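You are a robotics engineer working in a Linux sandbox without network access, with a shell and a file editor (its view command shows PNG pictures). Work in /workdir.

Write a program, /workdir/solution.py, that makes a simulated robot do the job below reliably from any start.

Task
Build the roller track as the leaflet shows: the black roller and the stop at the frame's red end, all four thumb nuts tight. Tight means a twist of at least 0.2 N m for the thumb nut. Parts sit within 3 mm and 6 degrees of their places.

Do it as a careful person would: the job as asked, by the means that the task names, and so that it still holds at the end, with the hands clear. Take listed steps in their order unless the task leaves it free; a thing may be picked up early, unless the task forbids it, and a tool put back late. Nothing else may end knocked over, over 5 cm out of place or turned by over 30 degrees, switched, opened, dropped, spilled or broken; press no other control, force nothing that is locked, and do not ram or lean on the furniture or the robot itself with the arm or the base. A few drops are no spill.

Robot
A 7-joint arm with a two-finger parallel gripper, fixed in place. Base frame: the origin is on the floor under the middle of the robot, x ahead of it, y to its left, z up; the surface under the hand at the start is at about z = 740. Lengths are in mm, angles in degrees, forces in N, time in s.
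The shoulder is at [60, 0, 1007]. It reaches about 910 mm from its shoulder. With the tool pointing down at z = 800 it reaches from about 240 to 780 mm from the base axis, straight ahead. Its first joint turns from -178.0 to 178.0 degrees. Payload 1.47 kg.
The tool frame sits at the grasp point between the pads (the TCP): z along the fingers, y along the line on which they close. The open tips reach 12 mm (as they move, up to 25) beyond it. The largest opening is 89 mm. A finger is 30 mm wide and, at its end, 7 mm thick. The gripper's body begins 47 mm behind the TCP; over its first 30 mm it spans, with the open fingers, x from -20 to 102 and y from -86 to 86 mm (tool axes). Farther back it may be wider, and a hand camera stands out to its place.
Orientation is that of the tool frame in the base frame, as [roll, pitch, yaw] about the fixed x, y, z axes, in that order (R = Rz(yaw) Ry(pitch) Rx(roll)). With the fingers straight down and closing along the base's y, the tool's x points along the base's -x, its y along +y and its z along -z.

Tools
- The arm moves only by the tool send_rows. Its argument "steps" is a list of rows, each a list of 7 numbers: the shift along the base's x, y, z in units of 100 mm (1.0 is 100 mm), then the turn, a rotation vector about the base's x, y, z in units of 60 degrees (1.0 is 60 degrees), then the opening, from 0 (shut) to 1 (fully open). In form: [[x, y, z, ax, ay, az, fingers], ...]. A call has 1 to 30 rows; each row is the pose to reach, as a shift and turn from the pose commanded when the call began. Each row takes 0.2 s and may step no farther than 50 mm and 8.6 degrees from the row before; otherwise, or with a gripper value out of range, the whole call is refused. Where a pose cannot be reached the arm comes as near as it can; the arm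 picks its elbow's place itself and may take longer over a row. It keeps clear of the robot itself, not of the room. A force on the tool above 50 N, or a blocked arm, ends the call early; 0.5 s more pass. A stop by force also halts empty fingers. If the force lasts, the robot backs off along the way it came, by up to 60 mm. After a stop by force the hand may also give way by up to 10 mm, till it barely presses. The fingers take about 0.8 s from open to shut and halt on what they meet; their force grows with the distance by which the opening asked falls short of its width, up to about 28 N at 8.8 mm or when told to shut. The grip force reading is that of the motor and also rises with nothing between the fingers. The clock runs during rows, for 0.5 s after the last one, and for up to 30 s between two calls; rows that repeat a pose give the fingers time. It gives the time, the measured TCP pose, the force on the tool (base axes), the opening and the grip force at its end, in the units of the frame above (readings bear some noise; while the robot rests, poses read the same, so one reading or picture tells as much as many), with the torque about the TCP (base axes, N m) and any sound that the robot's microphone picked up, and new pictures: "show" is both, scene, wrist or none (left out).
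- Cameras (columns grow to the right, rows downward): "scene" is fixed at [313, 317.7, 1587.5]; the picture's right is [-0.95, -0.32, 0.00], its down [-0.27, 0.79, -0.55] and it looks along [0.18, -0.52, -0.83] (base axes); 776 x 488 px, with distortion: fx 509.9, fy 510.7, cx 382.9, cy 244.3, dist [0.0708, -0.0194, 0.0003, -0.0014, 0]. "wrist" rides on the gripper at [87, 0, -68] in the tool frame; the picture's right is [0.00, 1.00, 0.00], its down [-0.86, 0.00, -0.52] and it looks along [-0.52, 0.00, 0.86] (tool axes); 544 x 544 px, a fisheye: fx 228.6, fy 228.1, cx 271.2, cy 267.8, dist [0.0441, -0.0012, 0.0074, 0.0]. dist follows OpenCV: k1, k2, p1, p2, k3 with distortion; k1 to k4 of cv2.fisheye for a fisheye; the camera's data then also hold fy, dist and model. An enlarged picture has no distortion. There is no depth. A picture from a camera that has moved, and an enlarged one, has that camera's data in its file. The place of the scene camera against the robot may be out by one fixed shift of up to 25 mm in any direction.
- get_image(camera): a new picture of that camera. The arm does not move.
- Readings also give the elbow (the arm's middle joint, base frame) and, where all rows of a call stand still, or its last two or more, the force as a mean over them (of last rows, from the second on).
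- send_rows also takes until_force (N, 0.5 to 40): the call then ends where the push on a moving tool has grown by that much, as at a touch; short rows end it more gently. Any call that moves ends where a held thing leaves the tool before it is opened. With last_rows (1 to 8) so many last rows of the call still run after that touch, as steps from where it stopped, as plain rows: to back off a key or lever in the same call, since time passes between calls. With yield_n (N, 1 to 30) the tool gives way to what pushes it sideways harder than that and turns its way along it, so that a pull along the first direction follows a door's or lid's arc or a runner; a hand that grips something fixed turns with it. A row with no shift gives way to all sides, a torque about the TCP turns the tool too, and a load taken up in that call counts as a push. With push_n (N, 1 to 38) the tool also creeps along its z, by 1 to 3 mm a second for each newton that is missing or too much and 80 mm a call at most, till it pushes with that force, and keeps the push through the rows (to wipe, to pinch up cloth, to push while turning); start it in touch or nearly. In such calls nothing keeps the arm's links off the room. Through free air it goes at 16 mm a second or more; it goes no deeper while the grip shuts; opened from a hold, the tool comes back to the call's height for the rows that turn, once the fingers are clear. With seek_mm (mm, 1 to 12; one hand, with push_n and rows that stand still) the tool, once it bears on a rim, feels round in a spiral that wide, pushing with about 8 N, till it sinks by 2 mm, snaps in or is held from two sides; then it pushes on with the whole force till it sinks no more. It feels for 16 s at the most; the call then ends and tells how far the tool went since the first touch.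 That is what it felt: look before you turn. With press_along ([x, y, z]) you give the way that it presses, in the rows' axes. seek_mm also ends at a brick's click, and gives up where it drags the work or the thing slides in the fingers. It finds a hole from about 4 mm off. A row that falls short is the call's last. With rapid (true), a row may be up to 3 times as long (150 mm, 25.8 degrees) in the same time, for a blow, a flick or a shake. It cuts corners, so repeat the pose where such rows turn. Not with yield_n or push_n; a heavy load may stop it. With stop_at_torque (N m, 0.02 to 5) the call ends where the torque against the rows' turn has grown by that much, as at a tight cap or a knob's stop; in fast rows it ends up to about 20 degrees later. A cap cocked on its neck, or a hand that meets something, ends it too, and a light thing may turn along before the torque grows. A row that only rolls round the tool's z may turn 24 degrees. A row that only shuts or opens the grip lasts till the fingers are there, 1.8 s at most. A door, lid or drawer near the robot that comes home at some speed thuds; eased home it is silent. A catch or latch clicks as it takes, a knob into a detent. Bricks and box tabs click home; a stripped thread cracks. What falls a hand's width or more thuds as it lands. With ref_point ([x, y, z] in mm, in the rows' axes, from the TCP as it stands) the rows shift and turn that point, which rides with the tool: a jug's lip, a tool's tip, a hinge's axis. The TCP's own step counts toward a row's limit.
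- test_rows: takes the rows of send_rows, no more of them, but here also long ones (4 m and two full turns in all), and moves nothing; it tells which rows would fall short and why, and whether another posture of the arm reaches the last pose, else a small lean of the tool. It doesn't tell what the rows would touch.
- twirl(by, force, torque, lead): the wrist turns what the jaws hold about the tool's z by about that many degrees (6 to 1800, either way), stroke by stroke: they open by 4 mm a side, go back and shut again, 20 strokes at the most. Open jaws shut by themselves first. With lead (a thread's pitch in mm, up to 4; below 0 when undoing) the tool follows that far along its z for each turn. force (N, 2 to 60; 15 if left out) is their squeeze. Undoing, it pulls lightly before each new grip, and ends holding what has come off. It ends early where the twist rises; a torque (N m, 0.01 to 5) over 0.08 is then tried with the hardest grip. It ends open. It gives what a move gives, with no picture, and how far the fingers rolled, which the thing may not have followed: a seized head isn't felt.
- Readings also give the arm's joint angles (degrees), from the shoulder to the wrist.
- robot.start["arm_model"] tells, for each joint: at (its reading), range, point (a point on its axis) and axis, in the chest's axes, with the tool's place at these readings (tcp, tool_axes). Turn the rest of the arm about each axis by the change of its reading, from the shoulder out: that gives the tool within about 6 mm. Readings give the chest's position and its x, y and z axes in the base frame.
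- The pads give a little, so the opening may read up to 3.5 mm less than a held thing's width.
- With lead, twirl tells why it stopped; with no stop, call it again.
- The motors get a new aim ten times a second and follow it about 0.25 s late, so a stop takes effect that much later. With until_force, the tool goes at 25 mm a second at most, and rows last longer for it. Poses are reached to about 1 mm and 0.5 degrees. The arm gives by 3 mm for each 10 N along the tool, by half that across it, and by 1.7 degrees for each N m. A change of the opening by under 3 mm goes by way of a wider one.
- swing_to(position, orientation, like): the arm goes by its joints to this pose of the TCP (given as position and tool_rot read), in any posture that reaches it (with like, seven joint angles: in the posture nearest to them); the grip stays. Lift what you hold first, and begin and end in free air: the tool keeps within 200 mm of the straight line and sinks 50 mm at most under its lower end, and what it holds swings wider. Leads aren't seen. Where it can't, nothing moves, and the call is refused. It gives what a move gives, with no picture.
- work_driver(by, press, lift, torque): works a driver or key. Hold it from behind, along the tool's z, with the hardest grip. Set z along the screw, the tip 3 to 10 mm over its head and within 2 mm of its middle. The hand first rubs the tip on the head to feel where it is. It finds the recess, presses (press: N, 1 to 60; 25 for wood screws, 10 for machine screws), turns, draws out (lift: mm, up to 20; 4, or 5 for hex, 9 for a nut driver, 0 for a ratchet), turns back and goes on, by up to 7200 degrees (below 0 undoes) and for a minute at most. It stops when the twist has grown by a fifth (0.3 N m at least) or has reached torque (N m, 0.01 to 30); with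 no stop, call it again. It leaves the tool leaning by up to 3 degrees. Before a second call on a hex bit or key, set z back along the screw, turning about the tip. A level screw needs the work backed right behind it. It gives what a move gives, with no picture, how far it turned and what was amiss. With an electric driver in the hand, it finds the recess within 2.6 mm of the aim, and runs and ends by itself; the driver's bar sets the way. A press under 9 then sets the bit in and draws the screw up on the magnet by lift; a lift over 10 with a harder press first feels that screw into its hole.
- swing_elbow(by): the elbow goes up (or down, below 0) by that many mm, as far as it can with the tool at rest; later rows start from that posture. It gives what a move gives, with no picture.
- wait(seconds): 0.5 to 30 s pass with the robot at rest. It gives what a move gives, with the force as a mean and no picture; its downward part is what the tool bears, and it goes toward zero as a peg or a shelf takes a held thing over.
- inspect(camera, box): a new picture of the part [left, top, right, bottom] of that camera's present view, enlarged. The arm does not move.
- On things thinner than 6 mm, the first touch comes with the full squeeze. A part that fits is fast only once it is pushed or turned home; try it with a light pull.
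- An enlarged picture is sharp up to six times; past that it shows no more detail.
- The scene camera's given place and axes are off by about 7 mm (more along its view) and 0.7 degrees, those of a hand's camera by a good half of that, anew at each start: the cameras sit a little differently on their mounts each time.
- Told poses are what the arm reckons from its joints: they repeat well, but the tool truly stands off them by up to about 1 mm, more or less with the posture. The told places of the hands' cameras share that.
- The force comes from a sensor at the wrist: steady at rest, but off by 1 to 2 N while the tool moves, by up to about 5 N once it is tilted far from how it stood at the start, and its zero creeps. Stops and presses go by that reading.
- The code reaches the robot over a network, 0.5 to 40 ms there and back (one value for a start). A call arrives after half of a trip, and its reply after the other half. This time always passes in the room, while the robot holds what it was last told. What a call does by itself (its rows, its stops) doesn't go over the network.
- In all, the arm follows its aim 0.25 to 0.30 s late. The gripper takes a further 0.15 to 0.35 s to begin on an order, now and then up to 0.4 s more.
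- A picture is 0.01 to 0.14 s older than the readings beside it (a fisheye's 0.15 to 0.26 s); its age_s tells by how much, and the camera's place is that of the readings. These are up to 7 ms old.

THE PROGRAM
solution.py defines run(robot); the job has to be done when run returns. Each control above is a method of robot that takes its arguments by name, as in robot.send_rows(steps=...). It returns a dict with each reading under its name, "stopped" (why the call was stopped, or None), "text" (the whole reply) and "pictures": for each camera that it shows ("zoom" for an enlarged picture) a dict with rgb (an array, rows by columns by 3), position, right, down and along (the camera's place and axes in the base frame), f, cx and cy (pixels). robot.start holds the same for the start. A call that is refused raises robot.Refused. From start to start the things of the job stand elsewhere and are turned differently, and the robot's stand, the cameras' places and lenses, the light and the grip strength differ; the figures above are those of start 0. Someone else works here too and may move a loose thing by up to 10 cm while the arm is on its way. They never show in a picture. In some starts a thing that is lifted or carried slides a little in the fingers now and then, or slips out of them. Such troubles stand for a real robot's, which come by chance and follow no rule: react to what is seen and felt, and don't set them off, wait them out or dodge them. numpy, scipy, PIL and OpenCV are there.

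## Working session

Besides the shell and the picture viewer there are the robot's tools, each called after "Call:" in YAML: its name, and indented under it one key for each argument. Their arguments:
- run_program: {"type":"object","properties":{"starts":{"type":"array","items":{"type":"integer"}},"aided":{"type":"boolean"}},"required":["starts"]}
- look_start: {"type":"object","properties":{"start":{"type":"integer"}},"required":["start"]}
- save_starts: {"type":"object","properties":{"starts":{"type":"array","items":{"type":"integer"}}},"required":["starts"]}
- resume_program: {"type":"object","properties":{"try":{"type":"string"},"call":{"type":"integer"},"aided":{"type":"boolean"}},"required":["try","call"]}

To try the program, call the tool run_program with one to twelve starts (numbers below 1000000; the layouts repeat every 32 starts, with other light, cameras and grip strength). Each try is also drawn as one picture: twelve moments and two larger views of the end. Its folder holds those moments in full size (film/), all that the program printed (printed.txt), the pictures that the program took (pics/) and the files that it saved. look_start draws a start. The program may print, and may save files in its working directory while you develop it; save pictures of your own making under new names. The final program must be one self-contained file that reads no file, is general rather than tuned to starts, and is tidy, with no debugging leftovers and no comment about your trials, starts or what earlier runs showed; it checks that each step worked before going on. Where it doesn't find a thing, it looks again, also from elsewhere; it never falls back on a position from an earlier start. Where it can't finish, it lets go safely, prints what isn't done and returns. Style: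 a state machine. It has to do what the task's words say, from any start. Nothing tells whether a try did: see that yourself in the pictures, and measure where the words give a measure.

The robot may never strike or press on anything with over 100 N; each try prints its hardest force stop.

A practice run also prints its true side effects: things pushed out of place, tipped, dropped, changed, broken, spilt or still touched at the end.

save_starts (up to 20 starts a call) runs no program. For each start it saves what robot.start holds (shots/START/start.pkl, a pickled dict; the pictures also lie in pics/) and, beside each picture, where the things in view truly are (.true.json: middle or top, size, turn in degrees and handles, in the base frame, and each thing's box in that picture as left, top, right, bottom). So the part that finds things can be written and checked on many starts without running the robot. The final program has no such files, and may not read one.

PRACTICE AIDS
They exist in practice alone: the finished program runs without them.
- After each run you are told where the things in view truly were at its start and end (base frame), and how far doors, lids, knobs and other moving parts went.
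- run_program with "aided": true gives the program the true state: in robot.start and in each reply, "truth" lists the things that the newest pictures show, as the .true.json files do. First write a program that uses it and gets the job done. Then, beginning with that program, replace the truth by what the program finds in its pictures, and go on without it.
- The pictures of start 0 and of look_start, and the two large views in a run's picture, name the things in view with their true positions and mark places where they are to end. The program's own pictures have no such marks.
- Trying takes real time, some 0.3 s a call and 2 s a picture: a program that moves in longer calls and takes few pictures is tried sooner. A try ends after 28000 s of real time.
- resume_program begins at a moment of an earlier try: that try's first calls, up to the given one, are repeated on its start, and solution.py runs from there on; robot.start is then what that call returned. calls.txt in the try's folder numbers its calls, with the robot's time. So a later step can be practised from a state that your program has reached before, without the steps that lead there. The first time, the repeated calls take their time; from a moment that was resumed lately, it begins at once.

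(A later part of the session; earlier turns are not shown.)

```bash
cd /workdir; cat src/g_machine.py
```

```text
# --------------------------------------------------------------------------------------
# The job, as a state machine. Each state is a method that returns the next state.
# --------------------------------------------------------------------------------------
FREE_Z = TABLE_Z + 140
TIGHT = 0.2
NUT_TRAVEL = 6.0
MOST_SETBACKS = 12


def overview(around, out):
    return tool_pose(SHOULDER * (1, 1, 0) + out * toward(around) + 1130 * UP, around, 25)


def crest(tool):
    """A high pose with the upper arm upright, where the arm can change its posture with the hand all but still."""
    around = azimuth(place_of(tool))
    yaw = around - np.clip(wrist_turn(tool), -120, 120)
    return tool_pose(SHOULDER * (1, 1, 0) + 470 * toward(around) + 1050 * UP, yaw)


def close_view(point, side):
    """A pose from which the camera sees the table round a point, clear of the fingers; side is -1, 0 or 1."""
    yaw = azimuth(point) + 40 * side
    position = vec(*point[:2], FREE_Z + 10) - min(50, radius(point) - 250) * toward(yaw) + 30 * side * toward(yaw + 90)
    return drawn_in(tool_pose(position, yaw, np.interp(radius(point), (350, 650), (0, 25))))


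class Builder:
    def __init__(self, robot):
        self.arm, self.scene = Arm(robot), Scene()
        self.steps, self.step = [], None
        self.setbacks = 0       # in this step
        self.misses = 0         # with this grip
        self.placed = False     # this step's part was let go on its seat
        self.last_seen = None   # where a missing part may be
        self.source = None      # where the last part was taken
        self.shunned = []       # grips that have failed in this step
        self.grip, self.held, self.goal, self.strokes = None, None, None, None

    def run(self):
        state = self.find_frame
        while state:
            try:
                state = state() if self.setbacks <= MOST_SETBACKS else self.finish()
            except (Setback, self.arm.robot.Refused) as setback:
                print(f"Setback at {self.step.name if self.step else 'the start'}: {setback}.")
                self.setbacks += 1
                state = self.recover if self.setbacks <= MOST_SETBACKS + 2 else None

    # ---- Moves ----

    def move(self, poses, **options):
        if not self.arm.send(poses, **options):
            raise Setback(self.arm.reply["stopped"] or "the arm fell short")

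    def glide(self, poses):
        """A move in free air that ends at rest."""
        try:
            self.move(poses, rest=2)
        finally:
            self.arm.settle()

    def rise(self, height):
        self.glide(straight(self.arm.aim, drawn_in(shifted(self.arm.aim, height * UP)), 25))

    def travel(self, goal):
        """Rises clear of things, goes across and comes down to a pose. Joints near their ends are unwound on the way."""
        arm, points = self.arm, hand_points(self.arm.width)
        if self.held is not None:
            points = np.concatenate([points, apply(self.held, outline(self.step.kind.shape))])

        def raised(tool):
            if self.held is None:
                return drawn_in(shifted(tool, max(0, FREE_Z - tool[2, 3]) * UP))
            return drawn_in(shifted(tool, max(0, TABLE_Z + self.step.kind.carry_z - (tool @ self.held)[2, 3]) * UP))

        def way_to(target):
            start, end = raised(arm.aim), raised(target)
            return straight(arm.aim, start) + route(start, end, points, self.tall()) + straight(end, target)

        distance, angle = gap(arm.aim, goal)
        if distance < 15 and angle < 10 and arm.winding < 170:
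            return self.glide(straight(arm.aim, goal))
        if arm.winding > 135:
            arm.send(way_to(crest(arm.aim)), rest=1)
            arm.swing(crest(goal))
        return self.glide(way_to(goal))

    def tall(self):
        return [thing for name, thing in self.scene.fixtures.items() if name == "leaflet"]

    def holding(self):
        return self.held is not None and -2.5 < self.arm.width - self.step.kind.width < 5

    # ---- States: finding things ----

    def find_frame(self):
        arm = self.arm
        arm.line(drawn_in(shifted(arm.aim, max(0, 1110 - arm.aim[2, 3]) * UP)))
        start = azimuth(place_of(arm.tool))
        for around in sorted((-60, -25, 10, 45, 80), key=lambda angle: abs(angle - start / 2)):
            arm.swing(overview(around, 400))
            arm.send([arm.aim], rest=1)
            found = search(arm.look(), FRAME_MARKS, SHOULDER + 550 * toward(around), 450, ALL_YAWS)
            if found and found[0][1] > 0.7:
                self.scene.frame = found[0][0]
                return self.calibrate
        raise Setback("the frame was not found")

    def calibrate(self):
        """Looks at the frame from several sides, to learn where the camera truly sits on the hand."""
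        arm, frame, views = self.arm, self.scene.frame, []
        if frame[:3, 1] @ (place_of(frame) - SHOULDER) < 0:
            frame = frame @ HALF_TURN
        for x, y, z, yaw, pitch in ((0, -40, 200, 90, 25), (-60, -40, 160, 170, 0), (-130, 0, 150, 90, 0),
                                    (130, 0, 150, 90, 0), (60, -40, 160, 10, 0)):
            self.travel(drawn_in(frame @ tool_pose((x, y, z), yaw, pitch)))
            views.append(arm.look())
        guesses = candidates(views[0], FRAME_MARKS, place_of(frame), 130, 1, EITHER_WAY)
        if not guesses:
            raise Setback("the frame is not to be seen")
        mount, found = calibrate(views, max(guesses, key=lambda where: sum(redness(view, where) for view in views)))
        if found.share < 0.6:
            raise Setback("the views of the frame don't agree")
        arm.mount, self.scene.frame, self.setbacks = mount, found.where, 0
        self.steps = leaflet_steps(np.sign(found.where[:3, 1] @ (place_of(found.where) - SHOULDER)))
        return self.survey

    def survey(self):
        """Takes in the whole table from above."""
        scene, centre = self.scene, place_of(self.scene.frame)
        self.travel(overview(azimuth(centre), radius(centre) - 90))
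        view = self.arm.look()
        scene.see_frame(view)
        scene.see_leaflet(view)
        for kind, span in ((STEEL_KIND, 360), (STOP_KIND, 640), (RAIL_KIND, 600), (NUT_KIND, 340)):
            scene.see_parts(view, kind, centre, span)
        return self.choose

    def choose(self):
        self.step = next((step for step in self.steps if not step.done), None)
        self.setbacks, self.placed, self.last_seen, self.shunned = 0, False, None, []
        return self.approach if self.step else self.finish

    def hunt(self):
        """Looks for missing parts along the way that they were carried, and then all over the table."""
        scene, kind, centre = self.scene, self.step.kind, place_of(self.scene.frame)
        wanted = sum(step.kind is kind and not step.done for step in self.steps)
        spots, visited = [spot for spot in (self.last_seen, centre, self.source) if spot is not None], []
        areas = [(float(np.clip(azimuth(centre) + aside, -110, 110)), out)
                 for aside, out in product((0, 35, -35, 70, -70), (330, 560))]
        while spots or areas:
            if spots:
                visited.append(spots.pop(0))
                lookout, spot, span = close_view(visited[-1], (self.setbacks + len(visited)) % 3 - 1), visited[-1], 200
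            else:
                around, out = areas.pop(0)
                lookout, spot, span = overview(around, out), SHOULDER + (out + 30) * toward(around), 300
            self.travel(lookout)
            view = self.arm.look()
            scene.see_frame(view, needed=False)
            scene.see_parts(view, kind, spot, span)
            if len(scene.parts(kind)) >= wanted and self.plan_grip():
                return self.approach
            glimpse = scene.see_strays(view, kind, spot, span, visited + spots)
            if glimpse is not None and len(visited) < 8:
                spots.insert(0, glimpse)
            if not spots and self.plan_grip():
                return self.approach
        self.setbacks += 4
        raise Setback("no such part was found within reach")

    # ---- States: bringing a part to its seat ----

    def plan_grip(self, aimed_at=None):
        """The best grip on a part for this step, or None. The one already gone for comes first, then fallen ones."""
        scene, step = self.scene, self.step

        def rank(part):
            return aimed_at is None or apart(part.where, aimed_at) > 25, not part.stray, radius(place_of(part.where))

        for part in sorted(scene.parts(step.kind), key=rank):
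            if part.kind is NUT_KIND and tilt_of(part.where) > 25:
                grip = righting_grip(part, scene.free_spots(part), scene.things(part), self.shunned)
            else:
                grip = best_grip(part, scene.frame @ step.seat, scene.things(part), scene.standing(), self.shunned)
            if not grip and part.stray and part.kind in ROLLER_KINDS:
                grip = rolling_touch(part, scene.things(part), self.shunned)
            if grip:
                return grip
        return None

    def approach(self):
        """Goes over the part and looks, until the hand stands where the picture says it should."""
        arm, scene, kind = self.arm, self.scene, self.step.kind
        arm.opening = kind.opening
        self.grip = self.plan_grip()
        for _ in range(5):
            if not self.grip:
                raise Setback("no part is in sight that the hand can take")
            over, spot = self.grip.over(), place_of(self.grip.part.where)
            self.travel(over)
            view, count = arm.look(), len(scene.parts(kind))
            scene.see_parts(view, kind, spot, 130)
            if len(scene.parts(kind)) < count:
                scene.see_strays(view, kind, spot, 110)
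            self.grip, self.last_seen = self.plan_grip(spot), spot
            if self.grip and max(gap(over, self.grip.over())) < 20:
                return self.roll_out if self.grip.held is None else self.take
        raise Setback("the part doesn't stay in one place")

    def take(self):
        arm, grip = self.arm, self.grip
        self.glide(straight(arm.aim, shifted(grip.pick, 36 * grip.up)))
        self.shunned.append(grip.pick)
        arm.line(grip.pick, 5, until_force=8)
        if gap(arm.tool, grip.pick)[0] > 4:
            raise Setback("the fingers met something on the way to the part")
        arm.grip(0)
        self.held, self.misses, self.source = grip.held, 0, place_of(grip.pick)
        self.scene.taken(grip.part)
        if not self.holding():
            raise Setback("the fingers didn't close on the part")
        self.move(straight(arm.aim, shifted(grip.pick, 30 * grip.up), 10))
        return self.align if grip.rest is None else self.put_down

    def see_held(self, view):
        """Measures how the part sits in the fingers."""
        kind = self.step.kind
        found = fit_held(view, kind.shape, self.arm.tool @ self.grip.held, kind.play)
        if not self.holding() or found.share < {NUT_KIND: 0.45, STEEL_KIND: 0.55}.get(kind, 0.72):
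            raise Setback("the part is not to be seen in the fingers")
        self.held = inverse(self.arm.tool) @ found.where
        return kind.shape, found.where

    def align(self):
        """Carries the part to its seat, and measures it and the frame in one picture."""
        def aim_at(frame):
            seat = frame @ self.step.seat
            self.goal = seat @ flat_pose(0, 0, 0, self.grip.turn) @ inverse(self.held)
            if not reachable(self.goal, -3) or seatable(kind, self.goal, self.scene.standing()) < -2:
                raise Setback("the hand can't bring the part to its seat as it holds it")
            return drawn_in(shifted(self.goal, seat[:3, :3] @ self.step.lookout + 12 * self.misses * UP))

        kind = self.step.kind
        hover = aim_at(self.scene.frame)
        for _ in range(4):
            self.travel(hover)
            view = self.arm.look()
            hover = aim_at(self.scene.see_frame(view, [self.see_held(view)]))
            distance, angle = gap(self.arm.aim, hover)
            if distance < 4 and angle < 2.5:
                return self.insert
        raise Setback("the part doesn't come to rest over its seat")

    def lower(self, force):
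        """Presses the part down, giving way sideways to slopes; tells how far over its seat it bears."""
        arm, beyond = self.arm, 5 if self.step.kind is NUT_KIND else 9
        touched = arm.press(pose((*arm.aim[:2, 3], self.goal[2, 3] - beyond), self.goal[:3, :3]), force)
        if not self.holding():
            raise Setback("the part left the fingers")
        if not touched:
            raise Setback("the part doesn't meet its seat")
        return arm.tool[2, 3] - self.goal[2, 3]

    def insert(self):
        arm, kind, goal = self.arm, self.step.kind, self.goal
        above = drawn_in(shifted(goal, self.step.lookout[2] * UP))
        self.glide(straight(arm.aim, above) + straight(above, shifted(goal, (kind.entry + 4) * UP)))
        leeway = 2.8 if kind in (NUT_KIND, RAIL_KIND) else 4.5
        if self.lower(6.5) < leeway or self.lower(11) < leeway:
            return self.release
        if kind in (NUT_KIND, RAIL_KIND):
            return self.feel
        raise Setback("the part doesn't go onto its seat")

    def feel(self):
        """Feels for the studs. A rail that one stud has taken is swayed about it until the other does too."""
        arm = self.arm
        if self.step.kind is NUT_KIND:
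            arm.seek()
            if not -4 < self.lower(6.5) < 2.8 or apart(arm.tool, place_of(self.goal)) > 5:
                raise Setback("the nut doesn't go onto its stud")
            return self.release
        if arm.tool[2, 3] - self.goal[2, 3] > 11.5:
            arm.seek()
        height, middle = self.lower(8), place_of(arm.aim)
        for aside in (1.5, -1.5, 3, -3):
            if height > 2.8:
                arm.line(pose(middle + aside * arm.aim[:3, 1] - UP, self.goal[:3, :3]), 1.0, until_force=8)
                height = self.lower(8)
        if height > 4.5:
            raise Setback("the rail doesn't go over its studs")
        return self.release

    def release(self):
        self.arm.grip(self.step.kind.loosened)
        self.held, self.placed = None, True
        return self.check

    def check(self):
        """Steps back and aside, and sees whether the part sits where the leaflet has it."""
        arm, scene, step = self.arm, self.scene, self.step
        above = drawn_in(shifted(self.goal, 60 * UP))
        inward = above[:3, 1] * np.copysign(1, above[:3, 1] @ (place_of(scene.frame) - place_of(above)))
        back = -50 * toward(tool_angles(above)[0]) * (step.kind in ROLLER_KINDS)
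        self.move(straight(arm.aim, above, 25))
        views = []
        for aside in (0, 60) if step.kind in (NUT_KIND, RAIL_KIND) else (65, -65):
            self.glide(straight(arm.aim, drawn_in(shifted(above, aside * inward + back))))
            views.append(arm.look())
        if scene.see_seated(views, step.kind, step.seat):
            return self.screw_on if step.kind is NUT_KIND else self.tick_off
        self.placed, self.last_seen = False, place_of(scene.frame @ step.seat)
        raise Setback("the part doesn't sit in its place")

    def tick_off(self):
        step = self.step
        seat = shifted(step.seat, -NUT_TRAVEL * UP) if step.kind is NUT_KIND else step.seat
        self.scene.track = self.scene.track.joined(step.kind.shape, seat, step.kind is RAIL_KIND)
        step.done = True
        return self.choose

    # ---- States: the thumb nuts ----

    def stroke(self, first, last, lift=0.0, side=0.0, step=20.0):
        """Poses that turn the hand about the stud from one yaw to another."""
        yaws = np.linspace(first, last, int(abs(first - last) / step) + 2)[1:]
        return [shifted(self.strokes.pose(yaw), lift * UP + side * toward(yaw + 90)) for yaw in yaws]

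    def wind_back(self, to):
        """Lets go of the nut and turns the open hand back."""
        now = self.strokes.yaw(self.arm.aim)
        self.arm.grip(NUT_KIND.loosened)
        self.move(self.stroke(now, to, 2) + self.stroke(to, to, 0.8), rest=1, rapid=True)

    def twist(self):
        """The torque about the stud's axis that the hand feels."""
        arm = self.arm
        return arm.torque[2] + np.cross(place_of(arm.tool) - self.strokes.centre, arm.force)[2] / 1000

    def screw_on(self):
        """Runs the nut down stroke by stroke until it bears on the rail."""
        arm = self.arm
        strokes = self.strokes = plan_strokes(place_of(self.scene.frame @ self.step.seat), self.tall())
        if not strokes:
            raise Setback("the nut is out of reach")
        self.travel(drawn_in(shifted(strokes.pose(strokes.first), 30 * UP)))
        self.move(straight(arm.aim, shifted(strokes.pose(strokes.first), 0.8 * UP), 5), until_force=8)
        turned = 0
        while turned < 3600:
            idle = arm.force
            arm.grip(0)
            if abs(arm.width - NUT_KIND.width) > 2.5:
                raise Setback("the nut is not on its stud")
            strokes.centre = strokes.centre + 0.07 * (arm.force - idle) * (1, 1, 0)
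            free = arm.send(self.stroke(strokes.first, strokes.last), rapid=True, stop_at_torque=0.12)
            turned += max(strokes.first - strokes.yaw(arm.tool), 60)
            self.wind_back(strokes.first)
            if not free and turned > 1800:
                return self.tighten
        raise Setback("the nut doesn't come to bear")

    def tighten(self):
        """Turns on in short steps, leaning on one pad for more friction, until the pads slip on the nut."""
        arm, strokes, best = self.arm, self.strokes, 0.0
        for _ in range(4):
            idle = self.twist()
            arm.grip(0)
            for goal in self.stroke(strokes.first, strokes.first - 60, 0, 1.5, 8):
                arm.send([goal])
                best = max(best, self.twist() - idle)
            self.wind_back(strokes.first)
            if best > 1.4 * TIGHT:
                break
        if best < 1.1 * TIGHT:
            raise Setback(f"the nut took only {best:.2f} N m")
        self.rise(30)
        return self.tick_off

    # ---- States: when something went wrong, and the end ----

    def recover(self):
        """Draws back, and goes on from what the hand holds and what stands on the seat."""
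        arm = self.arm
        if self.holding():
            self.misses += 1
            if arm.ease_up(22):
                return self.align if self.misses < 3 and self.grip.rest is None else self.put_down
            self.placed = self.holding() and gap(arm.tool @ self.held, self.scene.frame @ self.step.seat)[0] < 15
        if self.held is not None or self.last_seen is None:
            self.held, self.last_seen = None, place_of(arm.tool)
        arm.grip(self.step.kind.loosened if self.step else FULL_OPENING)
        arm.line(drawn_in(shifted(arm.aim, min(50, max(0, 1000 - arm.aim[2, 3])) * UP)), 20, rest=2)
        arm.settle()
        if not self.step:
            return self.find_frame
        return self.check if self.placed else self.hunt

    def roll_out(self):
        """Rolls a fallen roller clear of what it lies against, with a light touch of the shut fingers."""
        arm, grip = self.arm, self.grip
        self.shunned.append(grip.pick)
        arm.grip(0)
        self.glide(straight(arm.aim, shifted(grip.pick, 30 * grip.up), 25))
        self.glide(straight(arm.aim, shifted(grip.pick, 10 * grip.up), 10))
        arm.line(shifted(grip.pick, -6 * grip.up), 2, until_force=3)
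        arm.stroke(place_of(grip.rest) - place_of(grip.pick), 5)
        self.glide(straight(arm.aim, drawn_in(shifted(arm.aim, 45 * grip.up)), 15))
        self.scene.loose.remove(grip.part)
        self.setbacks += 1
        return self.hunt

    def put_down(self):
        """Stands a fallen nut up, or takes a part that is badly held back to where it lay."""
        arm, grip = self.arm, self.grip
        slide = place_of(grip.pick @ grip.held) - place_of(grip.pick @ self.held)
        goal = shifted(grip.pick, slide) if grip.rest is None else grip.rest
        self.travel(drawn_in(shifted(goal, 34 * grip.up)))
        self.glide(straight(arm.aim, shifted(goal, 14 * grip.up)))
        arm.press(shifted(goal, -4 * grip.up), 4)
        self.last_seen = place_of(arm.tool @ self.held)
        arm.grip(self.step.kind.opening)
        self.held, self.setbacks = None, self.setbacks + 1
        self.glide(straight(arm.aim, drawn_in(shifted(arm.aim, 45 * grip.up)), 15))
        return self.hunt

    def finish(self):
        """Sets down what the hand may still hold, draws it clear and tells what is left undone."""
        arm = self.arm
        if self.holding():
            arm.press(shifted(arm.aim, (TABLE_Z - arm.aim[2, 3]) * UP), 5)
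        if self.step:
            arm.grip(self.step.kind.opening)
        self.held = None
        arm.line(drawn_in(shifted(arm.aim, max(0, 950 - arm.aim[2, 3]) * UP)), 25)
        for name in [step.name for step in self.steps if not step.done] if self.steps else ["the whole track"]:
            print(f"Not done: {name}.")
        return None


def run(robot):
    Builder(robot).run()
```

```bash
cd /workdir; cat src/c_vision.py src/e_arm.py
```

```text
# --------------------------------------------------------------------------------------
# Pictures: colours, and fitting a shape's edges to what a camera saw.
# --------------------------------------------------------------------------------------
TABLE_COLOUR = vec(0.40, 0.55, 0.45)


def ramp(values, low, high):
    return np.clip((values - low) / (high - low), 0, 1).astype(np.float32)


def table_colour(rgb):
    """The colour of the green table top in a picture, or None where little of it shows."""
    pixels = rgb[::3, ::3].reshape(-1, 3).astype(float) + 1
    pixels = pixels[(pixels.min(1) > 25) & (pixels.max(1) < 245)]
    tint = np.log(pixels[:, [0, 2]] / pixels[:, [1]])
    green = (tint.sum(1) < -0.25) & (tint[:, 0] < 0.0) & (tint[:, 1] < 0.12) & (tint[:, 1] > -0.65)
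    if green.sum() < 600:
        return None
    centre = np.median(tint[green], 0)
    for _ in range(3):
        green = np.linalg.norm(tint - centre, axis=1) < 0.1
        if green.sum() < 300:
            return None
        centre = np.median(tint[green], 0)
    return np.exp(vec(centre[0], 0, centre[1])) * np.percentile(pixels[green, 1], 70)


class View:
    """A picture with its camera. Colours are scaled so that the table has its usual colour."""

    def __init__(self, picture, table, mount, tool, width):
        self.picture, self.tool, self.width = picture, tool, width
        axes = np.column_stack([picture["right"], picture["down"], picture["along"]])
        self.told = pose(picture["position"], Rotation.from_matrix(axes).as_matrix())
        self.set_mount(mount)
        self.rgb = (picture["rgb"] * (TABLE_COLOUR / table)).astype(np.float32)
        self.scores = {}

    def set_mount(self, mount):
        self.camera, self.free = self.told @ screw(mount), None

    def refer_to(self, where):
        """Takes a thing's own axes for those of the room from now on."""
        self.camera, self.tool = inverse(where) @ self.camera, inverse(where) @ self.tool

    def project(self, points, camera=None):
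        pic = self.picture
        x, y, z = np.moveaxis(apply(inverse(self.camera if camera is None else camera), points), -1, 0)
        off = np.hypot(x, y) + 1e-9
        angle = np.minimum(np.arctan2(off, z), 1.6)
        scale = angle * np.polyval([*pic["dist"][::-1], 1], angle ** 2) / off
        return np.stack([pic["f"] * x * scale + pic["cx"], pic["fy"] * y * scale + pic["cy"]], -1)

    def shows(self, pixels):
        """Whether pixels lie within the lens's circle and clear of the hand."""
        if self.free is None:
            free = np.zeros(self.rgb.shape[:2], np.uint8)
            cv2.circle(free, (int(self.picture["cx"]), int(self.picture["cy"])), len(free) // 2 - 9, 1, -1)
            for low, high, *_ in hand_shape(self.width).boxes:
                outline = self.project(apply(self.tool, grid(*np.linspace(low, high, 5).T)))
                cv2.fillConvexPoly(free, cv2.convexHull(np.round(outline).astype(np.int32)), 0)
            free[:4], free[-4:], free[:, :4], free[:, -4:] = 0, 0, 0, 0
            self.free = free.astype(np.float32)
        return self.sample(self.free, pixels) > 0.9

    def score(self, colour):
        """How much each pixel looks like a colour, from 0 to 1."""
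        if colour not in self.scores:
            smooth = cv2.GaussianBlur(self.rgb, (0, 0), 0.6)
            r, g, b = np.moveaxis(np.log(smooth + 0.03), -1, 0)
            light = smooth.mean(-1)
            glare = 1 + 2.2 * ramp(light, 0.55, 0.95)
            green = ramp(g - r, 0.08, 0.2) * ramp(g - b, 0.0, 0.1)
            warm = ramp(r - g, -0.15, 0.0) * ramp(r - g, 0.9, 0.6) * ramp(r - b, 0.2, 0.45) * ramp(g - b, 1.1, 0.8)
            grey = ramp(np.abs(r - b), 0.6, 0.2) * ramp(light, 0.15, 0.35) * (1 - green)
            self.scores[colour] = {
                NOTHING: lambda: green,
                ANYTHING: lambda: 1 - green,
                BLUE: lambda: ramp(b - np.maximum(r, g), 0.0, 0.2) * ramp(b - r, 0.1, 0.35),
                RED: lambda: ramp(r - g, 0.35, 0.8),
                YELLOW: lambda: ramp((g - b) * glare, 0.45, 0.95) * ramp(r - g, 0.7, 0.45) * ramp(r - g, -0.1, 0.03),
                BRASS: lambda: ramp(g - b, 0.3, 0.6) * ramp(r - g, -0.2, -0.05),
                WOOD: lambda: warm,
                PALE: lambda: warm * ramp(light, 0.25, 0.62),
                PAPER: lambda: ramp(light, 0.35, 0.5) * ramp(np.hypot(r - g, g - b), 0.3, 0.2),
                GREY: lambda: grey,
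                TINTED: lambda: ramp(np.hypot(r - g + 0.09, b - g + 0.07), 0.06, 0.14),
                STEEL: lambda: grey,
                BLACK: lambda: ramp(light, 0.42, 0.24) * ramp(np.hypot(r - g, g - b), 0.33, 0.15),
            }[colour]()
        return self.scores[colour]

    def sample(self, image, pixels):
        spots = np.atleast_3d(pixels[None] if pixels.ndim == 2 else pixels).astype(np.float32)
        values = cv2.remap(image, spots[..., 0], spots[..., 1], cv2.INTER_LINEAR, borderMode=cv2.BORDER_REPLICATE)
        return values[0] if pixels.ndim == 2 else values


def cast(things, eye, targets):
    """Depth and colour of what is seen first from the eye toward each target."""
    rays = unit(targets - eye)
    depth, colour = np.full(len(rays), np.inf), np.full(len(rays), NOTHING)
    for shape, where in things:
        near, own = shape.cast(apply(inverse(where), eye), rays @ where[:3, :3])
        colour = np.where(near < depth, own, colour)
        depth = np.minimum(near, depth)
    return depth, colour


def visible_edges(view, shape, where, others=()):
    """Edge points of a shape (in its own frame) at which its colour ends, their normals in the picture, colours."""
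    eye = place_of(view.camera)
    points, tangents, corners, fillets, colours = shape.edges(apply(inverse(where), eye))
    keep = view.shows(view.project(apply(where, points)))
    if not keep.any():
        return points[keep], np.zeros((0, 2)), colours[keep]
    points, tangents, corners, fillets, colours = (a[keep] for a in (points, tangents, corners, fillets, colours))
    world, along = apply(where, points), tangents @ where[:3, :3].T
    distance = np.linalg.norm(world - eye, axis=1)
    across = np.cross(along, unit(world - eye))
    steep = np.linalg.norm(across, axis=1) > 0.25
    across = unit(across)
    pixel = (distance / 230)[:, None]
    things = [(shape, where), *others]
    probes = np.concatenate([world + across * pixel * k for k in (-2.5, -0.3, 0.3, 2.5)])
    depth, seen = (a.reshape(4, -1) for a in cast(things, eye, probes))
    own = seen == colours
    outward = (own[0] & own[1] & ~own[2] & ~own[3]).astype(int) - (own[3] & own[2] & ~own[1] & ~own[0])
    keep = steep & (outward != 0) & (depth[1:3].min(0) > distance - 5)
    keep &= view.shows(view.project(probes)).reshape(4, -1).all(0) & ((colours != STEEL) | (seen != BLACK).all(0))
    across = across * outward[:, None]
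    local = across @ where[:3, :3]
    rounded = (local * corners).sum(1) > 0.9
    points = points + (fillets * rounded)[:, None] * (local - corners)
    world = apply(where, points)
    here = view.project(world)
    normals = unit(view.project(world + along * 0.1) - here)[:, ::-1] * (1, -1)
    normals *= np.sign((normals * (view.project(world + across * 0.1) - here)).sum(1))[:, None]
    return points[keep], normals[keep], colours[keep]


def find_edges(view, pixels, normals, colours, reach):
    """Searches along each normal for where its colour ends; gives the offsets, NaN where none is seen."""
    offsets = np.arange(-reach - 3, reach + 3.1, 0.5)
    lines = pixels[:, None] + offsets[:, None] * normals[:, None]
    kernel = vec(1, 1, 1, 1, 0.5, 0, -0.5, -1, -1, -1, -1)[None] / 4.5
    drop = np.zeros(lines.shape[:2], np.float32)
    for colour in np.unique(colours):
        by_contrast = colour in (STEEL, HOLE)
        profile = view.sample(view.rgb if by_contrast else view.score(colour), lines[colours == colour])
        step = cv2.filter2D(profile, -1, kernel, borderType=cv2.BORDER_REPLICATE)
        drop[colours == colour] = ramp(np.linalg.norm(step, axis=2), 0.03, 0.15) if by_contrast else step
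    steel = colours == STEEL
    if steel.any():
        tinted = view.sample(view.score(TINTED), lines[steel])
        drop[steel] *= np.roll(cv2.blur(tinted, (5, 1)), -4, 1) * (1 - 0.7 * np.roll(cv2.blur(tinted, (5, 1)), 6, 1))
    best = np.argmax(drop * (np.abs(offsets) <= reach) * (1 - 0.3 * np.abs(offsets) / reach), 1)
    strength, found = drop[np.arange(len(best)), best], offsets[best]
    near = np.arange(-2.5, 2.6, 0.5)
    for _ in range(2):
        rgb = view.sample(view.rgb, pixels[:, None] + (found[:, None] + near)[..., None] * normals[:, None])
        contrast = rgb[:, :2].mean(1) - rgb[:, -2:].mean(1)
        slope = np.maximum(((rgb[:, :-1] - rgb[:, 1:]) * contrast[:, None]).sum(-1), 0) ** 2 + 1e-12
        found = found + (slope * (near[:-1] + 0.25)).sum(1) / slope.sum(1)
    found[steel] -= np.clip(found[steel], -1.5, 0)
    return np.where(strength > 0.25, found, np.nan)


def solve(residuals, start, spread, tolerance):
    """Robust least squares near a start value, with a weak pull toward zero of the given spread."""
    value, pull = np.array(start, float), np.diag(0.25 / np.asarray(spread, float) ** 2)
    base = residuals(value)
    slopes = np.column_stack([(residuals(value + step) - base) / 0.01 for step in 0.01 * np.eye(len(value))])
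    change = np.zeros(len(value))
    for limit in tolerance * vec(4, 2, 1, 1, 1, 1):
        weighted = slopes.T / (1 + ((base + slopes @ change) / limit) ** 2) ** 2
        change = -np.linalg.solve(weighted @ slopes + pull, weighted @ base + pull @ value)
    return value + change


@dataclass
class Pairs:
    points: np.ndarray      # on a shape's edges
    normals: np.ndarray     # of these edges in the picture
    targets: np.ndarray     # the pixels at which the picture shows them
    offsets: np.ndarray     # how far off these are, also for the points that have none (NaN)


def match(view, shape, where, others, reach):
    """Pairs the shape's visible edge points with edges of the picture."""
    points, normals, colours = visible_edges(view, shape, where, others)
    if not len(points):
        return Pairs(points, normals, np.zeros((0, 2)), np.zeros(0))
    pixels = view.project(apply(where, points))
    offsets = find_edges(view, pixels, normals, colours, reach)
    found = np.isfinite(offsets)
    return Pairs(points[found], normals[found], (pixels + offsets[:, None] * normals)[found], offsets)


def misfit(view, where, pairs, camera=None):
    return ((view.project(apply(where, pairs.points), camera) - pairs.targets) * pairs.normals).sum(1)


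@dataclass
class Fit:
    where: np.ndarray
    share: float = 0.0      # of the shape's visible edge points, those that the picture bears out
    support: float = 0.0    # their number, less half of the others


def judged(where, matches, tolerance=1.2):
    agree = np.abs(np.concatenate([pairs.offsets for pairs in matches])) < tolerance
    if len(agree) < 12:
        return Fit(where)
    return Fit(where, float(agree.mean()), float(1.5 * agree.sum() - 0.5 * len(agree)))


ON_TABLE = vec(30, 30, 0.02, 0.005, 0.005, 10)
ANYHOW = vec(20, 20, 12, 6, 10, 10)


def fit(views, shape, guess, spread, others=(), reaches=(12, 6, 3, 2), attitude=np.eye(4)):
    """The pose near a guess at which a shape's edges meet those of one or several pictures.

    The spread tells how far it may shift and turn about the guess's axes, in which it has the given attitude."""
    def moved(six):
        return guess @ screw(six) @ attitude

    def residuals(six):
        return np.concatenate([misfit(view, moved(six), pairs) for view, pairs in zip(views, matches)])

    views, value = np.atleast_1d(views), np.zeros(6)
    for reach in reaches:
        matches = [match(view, shape, moved(value), others, reach) for view in views]
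        if sum(len(pairs.points) for pairs in matches) < 10:
            return Fit(guess @ attitude)
        value = solve(residuals, value, spread, max(0.8, reach / 3))
    return judged(moved(value), [match(view, shape, moved(value), others, 3) for view in views])


def fit_lengthwise(view, shape, guess, spread, others):
    """Tries a long thing all along its own x, where only its ends and holes tell the right place."""
    places = [guess @ pose((x, 0, 0)) for x in sorted(range(-100, 101, 4), key=abs)]
    tries = [judged(where, [match(view, shape, where, others, 4)], 5) for where in places]
    return fit(view, shape, max(tries, key=lambda found: found.support).where, spread, others, (5, 3, 2))


def fit_held(view, shape, guess, play):
    """Fits a part between the pads, where it can only slide along its x and z and pivot about its y."""
    spread = vec(play[0] / 3, 0.3, play[1] / 3, 0.05, play[2] / 3, 0.1)
    best = Fit(guess)
    for x, z, pitch in sorted(grid(*(7 * np.arange(-(most // 7), most // 7 + 1) for most in play)), key=norm):
        attempt = fit(view, shape, guess @ screw((x, 0, z, 0, pitch, 0)), spread, (), (10, 5, 3, 2))
        if abs((inverse(view.tool) @ attempt.where)[1, 3]) < 2:
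            best = max(best, attempt, key=lambda found: found.share)
        if best.share > (0.7 if gap(best.where, guess)[0] < 3 else 0.9):
            break
    unmoved = fit(view, shape, guess, spread * (1, 1, 0.003, 1, 0.003, 1), (), (6, 3, 2))
    return unmoved if unmoved.share > best.share - 0.04 else best


def calibrate(views, frame):
    """The hand camera's offset on its mount and the frame's pose, from several views of the frame."""
    def moved(nine):
        return frame @ flat_pose(*nine[6:8], 0, nine[8])

    def residuals(nine):
        return np.concatenate([misfit(view, moved(nine), pairs, view.told @ screw(nine[:6]))
                               for view, pairs in zip(views, matches)])

    value = np.zeros(9)
    for reach in (20, 12, 6, 3, 2, 2):
        for view in views:
            view.set_mount(value[:6])
        matches = [match(view, FRAME, moved(value), (), reach) for view in views]
        value = solve(residuals, value, (4, 4, 6, 0.6, 0.6, 0.6, 20, 20, 5), max(0.8, reach / 3))
    return value[:6], judged(moved(value), matches)


def search(view, marks, centre, span, yaws, known=(), lift=0.0):
    """Flat poses near a point at which marks inside a thing show its colour and marks round it don't; best first.

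    Where the hand or a known thing hides the view, or accounts for the colour, the picture tells nothing."""
    colour, inside, outside = marks
    points, cell, eye = np.concatenate([inside, outside]), 4.0, place_of(view.camera)
    weights = np.r_[np.full(len(inside), 1 / len(inside)), np.full(len(outside), -1 / len(outside))]
    half, margin = int(span / cell), int(np.hypot(points[:, 0], points[:, 1]).max() / cell) + 1
    axis, size = cell * np.arange(-half - margin, half + margin + 1), 2 * half + 1
    maps = {}
    for z in np.unique(points[:, 2]):
        plane = np.dstack(np.broadcast_arrays(centre[0] + axis[:, None], centre[1] + axis, TABLE_Z + lift + z))
        pixels = view.project(plane)
        values = view.sample(view.score(colour), pixels)
        likely = values > 0.3
        depth, expected = cast(known, eye, plane[likely])
        hidden = depth < (np.inf if colour == ANYTHING else np.linalg.norm(plane[likely] - eye, axis=1))
        values[likely] = np.where(hidden | (expected == colour) | (expected == PAPER), 0.3, values[likely])
        maps[z] = np.where(view.shows(pixels), values, np.float32(0.3))
    scores = np.zeros((len(yaws), size, size), np.float32)
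    for score, yaw in zip(scores, yaws):
        cells = np.round(points @ turn((0, 0, yaw))[:2].T / cell).astype(int) + margin
        for (i, j), z, weight in zip(cells, points[:, 2], weights):
            score += np.float32(weight) * maps[z][i:i + size, j:j + size]
    best, found = scores.max(0), []
    while len(found) < 8 and best.max() > 0.25:
        i, j = np.unravel_index(np.argmax(best), best.shape)
        x, y = centre[0] + axis[margin + i], centre[1] + axis[margin + j]
        found.append((flat_pose(x, y, TABLE_Z + lift, yaws[np.argmax(scores[:, i, j])]), float(best[i, j])))
        best[max(i - 5, 0):i + 6, max(j - 5, 0):j + 6] = 0
    return found


# --------------------------------------------------------------------------------------
# The arm and its camera.
# --------------------------------------------------------------------------------------
FULL_OPENING = 89.0


class Setback(Exception):
    """A step went otherwise than planned."""


class Arm:
    def __init__(self, robot):
        self.robot = robot
        self.read(robot.start)
        self.aim, self.opening = self.tool, self.width
        self.mount, self.table = np.zeros(6), vec(105, 145, 115)

    def read(self, reply):
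        self.reply = reply
        self.tool = pose(reply["position"], Rotation.from_euler("xyz", reply["tool_rot"], degrees=True).as_matrix())
        self.width, self.winding = reply["width"], max(abs(angle) for angle in reply["joint angles"][0:5:2])
        self.force, self.torque = vec(*reply.get("mean force", reply["contact_force"])), vec(*reply["torque"])

    def send(self, poses, rest=0, **options):
        """Runs through the poses and rests for some rows; False where the robot ended the move early."""
        poses = list(poses) + [poses[-1]] * rest
        while poses:
            rows, last = [], np.zeros(3)
            for goal in poses[:30]:
                rotvec = rotvec_of(goal[:3, :3] @ self.aim[:3, :3].T)
                last = min(rotvec, rotvec - 360 * unit(rotvec), key=lambda v: norm(v - last))
                rows.append([*(goal[:3, 3] - self.aim[:3, 3]) / 100, *last / 60, self.opening / FULL_OPENING])
            self.read(self.robot.send_rows(steps=np.array(rows).tolist(), **options))
            self.aim, poses = goal, poses[30:]
            distance, angle = gap(self.tool, self.aim)
            if self.reply["stopped"]:
                self.aim = self.tool
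            if self.reply["stopped"] or distance > 6 or angle > 3:
                return False
        return True

    def settle(self):
        """In free air the hand stands where it is commanded, but for some friction; giving way shifts the command."""
        distance, angle = gap(self.tool, self.aim)
        self.aim = self.tool if distance > 1.5 or angle > 0.8 else straight(self.aim, self.tool, distance / 1.9 + 1e-6)[0]

    def line(self, goal, step=45.0, **options):
        return self.send(straight(self.aim, goal, step), **options)

    def press(self, goal, force):
        """Goes slowly down to a pose, giving way sideways; True where the push grew to the force on the way."""
        self.line(goal, 2.0, yield_n=2, until_force=force)
        self.aim = self.tool if self.reply["stopped"] else pose((*self.tool[:2, 3], goal[2, 3]), self.tool[:3, :3])
        return bool(self.reply["stopped"]) or self.tool[2, 3] > goal[2, 3] + 2

    def ease_up(self, height):
        """Draws the hand up with a light pull; False where what it holds is fast."""
        self.line(drawn_in(shifted(self.aim, height * UP)), 4.0, yield_n=2, until_force=7)
        self.settle()
        return not self.reply["stopped"]

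    def seek(self):
        """Feels round for a hole, in a small spiral under a light push."""
        self.send([self.aim], rest=1, push_n=8, seek_mm=5, press_along=[0, 0, -1])
        self.aim = self.tool

    def stroke(self, shift, force):
        """Goes slowly along a surface that the hand touches, bearing on it with a force."""
        self.send([self.aim] * 4 + straight(self.aim, shifted(self.aim, shift), 2), rest=1, push_n=force)
        self.aim = self.tool

    def grip(self, opening):
        self.opening = float(np.clip(opening, 0, FULL_OPENING))
        return self.send([self.aim])

    def swing(self, goal):
        """Goes by the joints to a high pose, with the elbow up and the wrist untwisted."""
        orientation = Rotation.from_matrix(goal[:3, :3]).as_euler("xyz", degrees=True)
        like = [azimuth(place_of(goal)), 0, 0, 100, 0, 80, wrist_turn(goal)]
        try:
            self.read(self.robot.swing_to(position=place_of(goal).tolist(), orientation=orientation.tolist(), like=like))
        except self.robot.Refused:
            return self.send(curved(self.aim, goal))
        self.aim = self.tool if self.reply["stopped"] else goal
        return not self.reply["stopped"]

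    def look(self):
        picture = self.robot.get_image(camera="wrist")["pictures"]["wrist"]
        table = table_colour(picture["rgb"])
        self.table = self.table if table is None else table
        return View(picture, self.table, self.mount, self.tool, self.width)
```

```bash
cd /workdir; cat src/d_parts.py
```

```text
# --------------------------------------------------------------------------------------
# The parts: how each is found and held, and where it belongs.
# --------------------------------------------------------------------------------------
@dataclass(eq=False)
class Kind:
    name: str
    shape: Shape
    marks: tuple
    attitudes: list     # how it can lie on a flat surface, against its marks; the usual ways first
    width: float        # what the fingers close on
    opening: float      # the fingers' gap on the way to the part
    loosened: float     # their gap when they let go of it
    grip_z: float       # height on the part at which the pads bear
    tip_z: float        # height on the part down to which the fingertips go
    offset: float       # how far from its middle it may be held
    play: tuple         # how far it may slide along its x and z and pivot between the pads
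    carry_z: float      # height of its origin over the table on the way
    entry: float        # how far over its seat it may first touch the frame
    span: float         # between the two places at which it bears on the frame

    def coincide(self, a, b):
        """Whether two poses are too near each other for two parts of this kind."""
        return self.shape.distance(apply(inverse(a) @ b, [self.grip_z * UP]))[0] < 11.5


HALF_TURN = flat_pose(0, 0, 0, 180)
STEEL_KIND = Kind("steel roller", STEEL_ROLLER, STEEL_MARKS, [pose(14 * UP)],
                  width=27.5, opening=40, loosened=33, grip_z=0, tip_z=-12, offset=30, play=(21, 14, 28),
                  carry_z=97, entry=12, span=152)
BLACK_KIND = replace(STEEL_KIND, name="black roller", shape=BLACK_ROLLER, marks=BLACK_MARKS)
STOP_KIND = Kind("stop", STOP, STOP_MARKS, [np.eye(4)],
                 width=12, opening=42, loosened=22, grip_z=46, tip_z=31, offset=45, play=(21, 21, 21),
                 carry_z=85, entry=12, span=152)
RAIL_KIND = Kind("rail", RAIL, RAIL_MARKS, [pose((0, -17, 0)), HALF_TURN @ pose((0, -17, 0))],
                 width=4, opening=16, loosened=14, grip_z=14, tip_z=7, offset=45, play=(21, 14, 14),
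                 carry_z=105, entry=16, span=220)
NUT_KIND = Kind("thumb nut", NUT, NUT_MARKS,
                [np.eye(4), screw((0, 0, 30, 180, 0, 0))]
                + [flat_pose(0, 0, 0, yaw) @ screw((-24, 0, 13.2, 0, 90, 0)) for yaw in range(0, 360, 45)],
                width=26.5, opening=42, loosened=36, grip_z=24, tip_z=14, offset=0, play=(1, 14, 0.5),
                carry_z=105, entry=6, span=26)
ROLLER_KINDS = STEEL_KIND, BLACK_KIND


@dataclass(eq=False)
class Part:
    kind: Kind
    where: np.ndarray
    slot: int = None        # its place in the rack
    stray: View = None      # where it fell or was put down somewhere, the picture in which it was found


@dataclass(eq=False)
class Step:
    name: str
    kind: Kind
    seat: np.ndarray    # the part's pose on the frame
    lookout: tuple      # where it waits against its seat while the camera measures both
    done: bool = False


def leaflet_steps(far):
    """The leaflet's steps in their order; far is the sign of the frame's y on the side away from the robot."""
    steps = []
    for k, kind in enumerate([STEEL_KIND] * 6 + [BLACK_KIND, STOP_KIND]):
        seat = flat_pose(SLOT_X[k], 0, 30 if kind is STOP_KIND else 41, 90)
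        steps.append(Step(f"{kind.name} in slot {k + 1}", kind, seat, (0, 0, 26)))
    sides = ("far", far), ("near", -far)
    for name, side in sides:
        seat = flat_pose(0, 75 * side, FRAME_TOP, 90 - 90 * side)
        steps.append(Step(f"{name} rail", RAIL_KIND, seat, (0, -55, 55)))
    for (name, side), (end, x) in product(sides, (("red", 110), ("plain", -110))):
        seat, lookout = flat_pose(x, 96 * side, 60, 90 - 90 * far), (0, -30 * (side == far), 30)
        steps.append(Step(f"thumb nut on the {name} rail at the {end} end", NUT_KIND, seat, lookout))
    return steps


# --------------------------------------------------------------------------------------
# Planning: grips that the arm reaches, ways that keep clear of things.
# --------------------------------------------------------------------------------------
def distances(points, things):
    """How far points are from the table and from things, which are given as pairs of shape and pose."""
    flat = points.reshape(-1, 3)
    each = [shape.distance(apply(inverse(where), flat)) for shape, where in things]
    return np.min([flat[:, 2] - TABLE_Z, *each], 0).reshape(points.shape[:-1])


def clearance(points, things):
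    return float(distances(points, things).min())


def headroom(tool, width):
    """How far the hand's lowest point is over the table."""
    return clearance(apply(tool, hand_points(width)), ())


def swept(poses, points):
    return np.array([apply(p, points) for p in poses])


def outline(shape):
    """Points spread over a shape, for keeping it clear of others."""
    spans = [(low, high) for low, high, *_ in shape.boxes]
    spans += [(low - size * (1 - AXES[along][0]), high + size * (1 - AXES[along][0])) for low, high, along, size, *_ in shape.cylinders]
    return np.concatenate([grid(*(np.linspace(a, b, int((b - a) / 30) + 2) for a, b in zip(*span))) for span in spans])


def hold_pose(kind, yaw, pitch, offset=0.0, shallower=0.0):
    """The tool in a part's frame: the pads' lowest corner at tip_z, their middle at the offset at height grip_z."""
    tip_z = kind.tip_z + shallower
    lean, height = np.radians(max(abs(pitch), 0.01)), kind.grip_z - tip_z
    middle = min(height / np.sin(lean), 30) / np.cos(lean) / 2 - height * np.tan(lean)
    side = 1 if pitch >= 0 else -1
    corner = vec(offset, 0, tip_z) - side * middle * toward(yaw)
    return tool_pose(corner, yaw, pitch) @ pose((15 * side, 0, -finger_reach(kind.width)))


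@dataclass
class Grip:
    part: Part
    pick: np.ndarray    # the tool's pose at which the fingers close
    up: np.ndarray      # the way along which it comes and goes
    held: np.ndarray    # the part in the tool frame; None where it is only rolled along
    turn: float = 0.0   # the part's turn about the vertical against its seat
    rest: np.ndarray = None     # the tool's pose at which to put it down again, where it can't go to its seat yet

    def over(self):
        return drawn_in(shifted(self.pick, 60 * self.up))


def reach_cost(tool, up):
    """What speaks against a pose and the way to it, or infinity where the arm can't get there."""
    poses = tool, shifted(tool, 30 * up)
    spare = FULL_STRETCH - max(stretch(p) for p in poses)
    wrist = WRIST_RANGE - abs(wrist_turn(tool))
    cramped = 250 - radius(place_of(tool) - WRIST_LENGTH * tool[:3, 2])
    if spare < 3 or wrist < 3 or cramped > 70:
        return np.inf
    return max(18 - spare, 0) + 0.2 * max(40 - wrist, 0) + 0.2 * max(cramped, 0)


def squeeze_cost(part, pick, up, things):
    """What speaks against the room that the open hand has on its way to a part; infinity where there is none."""
    way = [shifted(pick, k * up) for k in (0, 6, 12, 24, 48)]
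    room = clearance(swept(way, hand_points(part.kind.opening)), [(part.kind.shape, part.where), *things])
    return 3 * max(6 - room, 0) if room > 0.5 else np.inf


def shun_cost(pick, shunned):
    """Speaks against a grip that is much like one that has failed."""
    return 30 * sum(gap(pick, other)[0] < 12 and gap(pick, other)[1] < 20 for other in shunned)


def seatable(kind, tool, things):
    return clearance(apply(tool, hand_points(kind.loosened)), things)


def holds(part):
    """Ways to hold a part, each with what speaks against it."""
    kind = part.kind
    if kind is NUT_KIND:
        return [(pitch, hold_pose(kind, 0, pitch)) for pitch in range(0, 41, 5)]
    offsets = kind.offset * np.linspace(-1, 1, 7)
    shallow = (0, 8) if part.stray and kind in ROLLER_KINDS else (0,)
    return [(max(pitch, -2 * pitch) + 0.4 * abs(offset) + 4 * less, hold_pose(kind, yaw, pitch, offset, less))
            for yaw, pitch, offset, less in product((0, 180), range(-40, 41, 5), offsets, shallow)]


def best_grip(part, seat, things, seat_things, shunned):
    """The best grip with which a part can be taken from where it lies and set on its seat, or None."""
    kind, settings, best, least = part.kind, [], None, np.inf
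    seat_turns = {NUT_KIND: np.arange(0, 360, 15), RAIL_KIND: (0,)}.get(kind, (0, 180))
    for (cost, hold), angle in product(holds(part), seat_turns):
        tool = seat @ flat_pose(0, 0, 0, angle) @ hold
        settings.append((cost + 0.02 * abs(wrist_turn(tool)) + reach_cost(tool, UP), hold, angle, tool))
    settings = sorted((setting for setting in settings if setting[0] < np.inf), key=lambda setting: setting[0])
    for cost, hold, angle, tool in settings:
        options = takings(part, hold, least - cost, wrist_turn(tool), things) if cost < least else []
        if options and seatable(kind, tool, seat_things) > 0.5:
            for extra, pick, up in options:
                total = cost + extra + shun_cost(pick, shunned)
                total += squeeze_cost(part, pick, up, things) if total < least else 0
                if total < least:
                    best, least = Grip(part, pick, up, inverse(hold), angle), total
    return best


def rolling_touch(roller, things, shunned):
    """A touch on top of a roller that lies too near something else, and a stroke that rolls it clear; or None."""
    def room(side):
        return clearance(apply(roller.where, grid((-45, 0, 45), 24 * side, (0, 15, 30))), things)

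    side, best, least = max((1, -1), key=room), None, np.inf
    stroke = 26 * side * roller.where[:3, 1]
    for yaw, pitch, offset, lean, late in product((0, 180), (0, 15, 30, 40), (0, -25, 25), (0, 12, 24), (-4, 0, 4)):
        top = roller.where @ screw((offset, side * late, 14, -side * lean, 0, 0))
        touch, up = top @ tool_pose((0, 0, 0), yaw, pitch) @ pose((15 * (pitch > 0), 0, -finger_reach(0))), top[:3, 2]
        cost = pitch + lean + 0.3 * abs(offset) + 2 * late + reach_cost(touch, up) + shun_cost(touch, shunned)
        if cost < least:
            way = [shifted(touch, shift) for shift in (0, stroke / 2, stroke, 15 * up, 30 * up)]
            spare = clearance(swept(way, hand_points(0)), things)
            cost += 6 * max(5 - spare, 0) if spare > 0.5 else np.inf
        if cost < least:
            best, least = Grip(roller, touch, up, None, rest=shifted(touch, stroke)), cost
    return best


def tipping_picks(nut, swing, things, shunned):
    """Grips across a nut's head from which the hand can tip it up by an angle: cost, pose, pads, pitch afterwards."""
    head, picks = apply(nut.where, NUT_KIND.grip_z * UP), []
    headings = range(0, 360, 30) if tilt_of(nut.where) > 165 else [heading(nut.where[:3, 2])]
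    for way, pitch in product((1, -1), range(-30, 71, 5)):
        later = pitch + way * swing
        for yaw, x, z in product(headings if -31 < later < 71 else (), (0, -6, 6, -11, 11), (16, 20, 23)):
            pads = pose((-x, 0, -z))
            pick = tool_pose(head, yaw + 90 - 90 * way, pitch) @ pads
            cost = 0.3 * (abs(pitch - 15) + abs(later - 15)) + abs(x) + z + reach_cost(pick, UP)
            if cost < np.inf and headroom(pick, NUT_KIND.width) > 1.5:
                picks.append((cost + shun_cost(pick, shunned) + squeeze_cost(nut, pick, UP, things), pick, pads, later))
    return sorted((option for option in picks if option[0] < np.inf), key=lambda option: option[0])


def tipping_grips(nut, upright, spots, things, shunned=()):
    """Grips with which a fallen nut can be put on a free spot, upright or on its side; the cheapest first."""
    swing, height = tilt_of(nut.where) - 90 * (not upright), NUT_KIND.grip_z if upright else NUT_KIND.width / 2
    options = []
    for cost, pick, pads, later in tipping_picks(nut, swing, things, shunned):
        short = max(0, 2 - headroom(tool_pose((0, 0, TABLE_Z + height), 0, later) @ pads, NUT_KIND.width))
        for spot, yaw in product(spots if short < (0.5 if upright else 14) else (), range(0, 360, 30)):
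            rest = tool_pose((*spot[:2], TABLE_Z + height + short), yaw, later) @ pads
            options.append((cost + short + reach_cost(rest, UP) + 0.02 * sum(gap(rest, pick)), pick, rest))
    for cost, pick, rest in sorted(options, key=lambda option: option[0]):
        held = inverse(pick) @ nut.where
        if cost < np.inf and squeeze_cost(Part(NUT_KIND, rest @ held), rest, UP, things) < 13:
            yield Grip(nut, pick, UP, held, rest=rest)


def righting_grip(nut, spots, things, shunned):
    """A grip that stands a fallen nut up, or else one that lays it so that the next grip can; or None."""
    for grip in tipping_grips(nut, True, spots, things, shunned):
        return grip
    for grip in islice(tipping_grips(nut, False, spots, things, shunned), 40):
        laid = Part(NUT_KIND, grip.rest @ grip.held)
        if next(tipping_grips(laid, True, spots, things), None):
            return grip
    return None


def takings(part, hold, budget, wrist, things):
    """Tool poses that take a part with a hold, rolled about its length where need be; the cheapest first."""
    kind, pivot = part.kind, pose((0, 0, part.kind.grip_z))
    if kind is NUT_KIND:
        turns = [(0, azimuth(place_of(part.where)) - yaw_of(part.where) + yaw) for yaw in range(-150, 151, 15)]
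    else:
        most = min(28 if kind is RAIL_KIND else 48, budget / 2)
        turns = [(roll, 0) for roll in range(-48, 49, 4) if abs(roll) <= most]
    leanings = [part.where @ pivot @ screw((0, 0, 0, roll, 0, yaw)) @ inverse(pivot) for roll, yaw in turns]
    picks, options = [leaning @ hold for leaning in leanings], []
    if kind is RAIL_KIND:
        picks = [shifted(pick, max(0, 6 - headroom(pick, kind.opening)) * UP) for pick in picks]
    rooms = distances(swept(picks, finger_points(kind.opening)), things).min(1)
    for (roll, _), leaning, pick, room in zip(turns, leanings, picks, rooms):
        if room > 0.5:
            cost = 2 * abs(roll) + 0.01 * abs(wrist_turn(pick) - wrist) + reach_cost(pick, leaning[:3, 2])
            options += [(cost, pick, leaning[:3, 2])] * bool(cost < budget)
    return sorted(options, key=lambda option: option[0])


def route(start, end, points, things):
    """A way between two poses in free air, drawn toward the robot as far as things in between call for."""
    def pulled(tool, out):
        return shifted(tool, min(0, out - radius(place_of(tool))) * toward(azimuth(place_of(tool))))

    ways, widest = [], max(radius(place_of(start)), radius(place_of(end)))
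    for out in [widest, *np.arange(widest - 40, 290, -40)]:
        stops = [start, pulled(start, out), pulled(end, out), end]
        way = [p for a, b in zip(stops, stops[1:]) if max(gap(a, b)) > 0.01 for p in curved(a, b)] or [end]
        ways.append((clearance(swept(way, points), things), way))
        if ways[-1][0] > 12:
            break
    return max(ways, key=lambda pair: pair[0])[1]


@dataclass
class Strokes:
    """How the hand turns a nut: about a centre, at a pitch, clockwise from the first yaw to the last."""
    centre: np.ndarray
    pitch: float
    first: float = 0.0
    last: float = 0.0

    def pose(self, yaw):
        """The fingertips stay just over the rail's lip, the pads on the nut's head."""
        return pose((*self.centre[:2], TABLE_Z + 57)) @ hold_pose(NUT_KIND, yaw, self.pitch, 0, 2.5)

    def yaw(self, tool):
        middle = (self.first + self.last) / 2
        return middle + wrap(tool_angles(tool)[0] - middle)


def plan_strokes(stud, things):
    """The longest and most upright strokes that the arm can make about a stud, or None."""
    options, outward = [], azimuth(stud)
    for pitch in (0, 10, 15, 20, 25, 30, 35, 40):
        run = []
        for yaw in outward + np.arange(150, -151, -5):
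            tool = Strokes(stud, pitch).pose(yaw)
            fine = reachable(shifted(tool, 5 * UP), 3) and clearance(apply(tool, hand_points(36)), things) > 8
            run = run[-48:] + [yaw] if fine else []
            if len(run) > 8:
                cost = 1500 / len(run) + 1.5 * pitch + 0.02 * abs(run[0] + run[-1] - 2 * outward)
                options.append((cost, pitch, run[0], run[-1]))
    return Strokes(stud, *min(options)[1:]) if options else None
```

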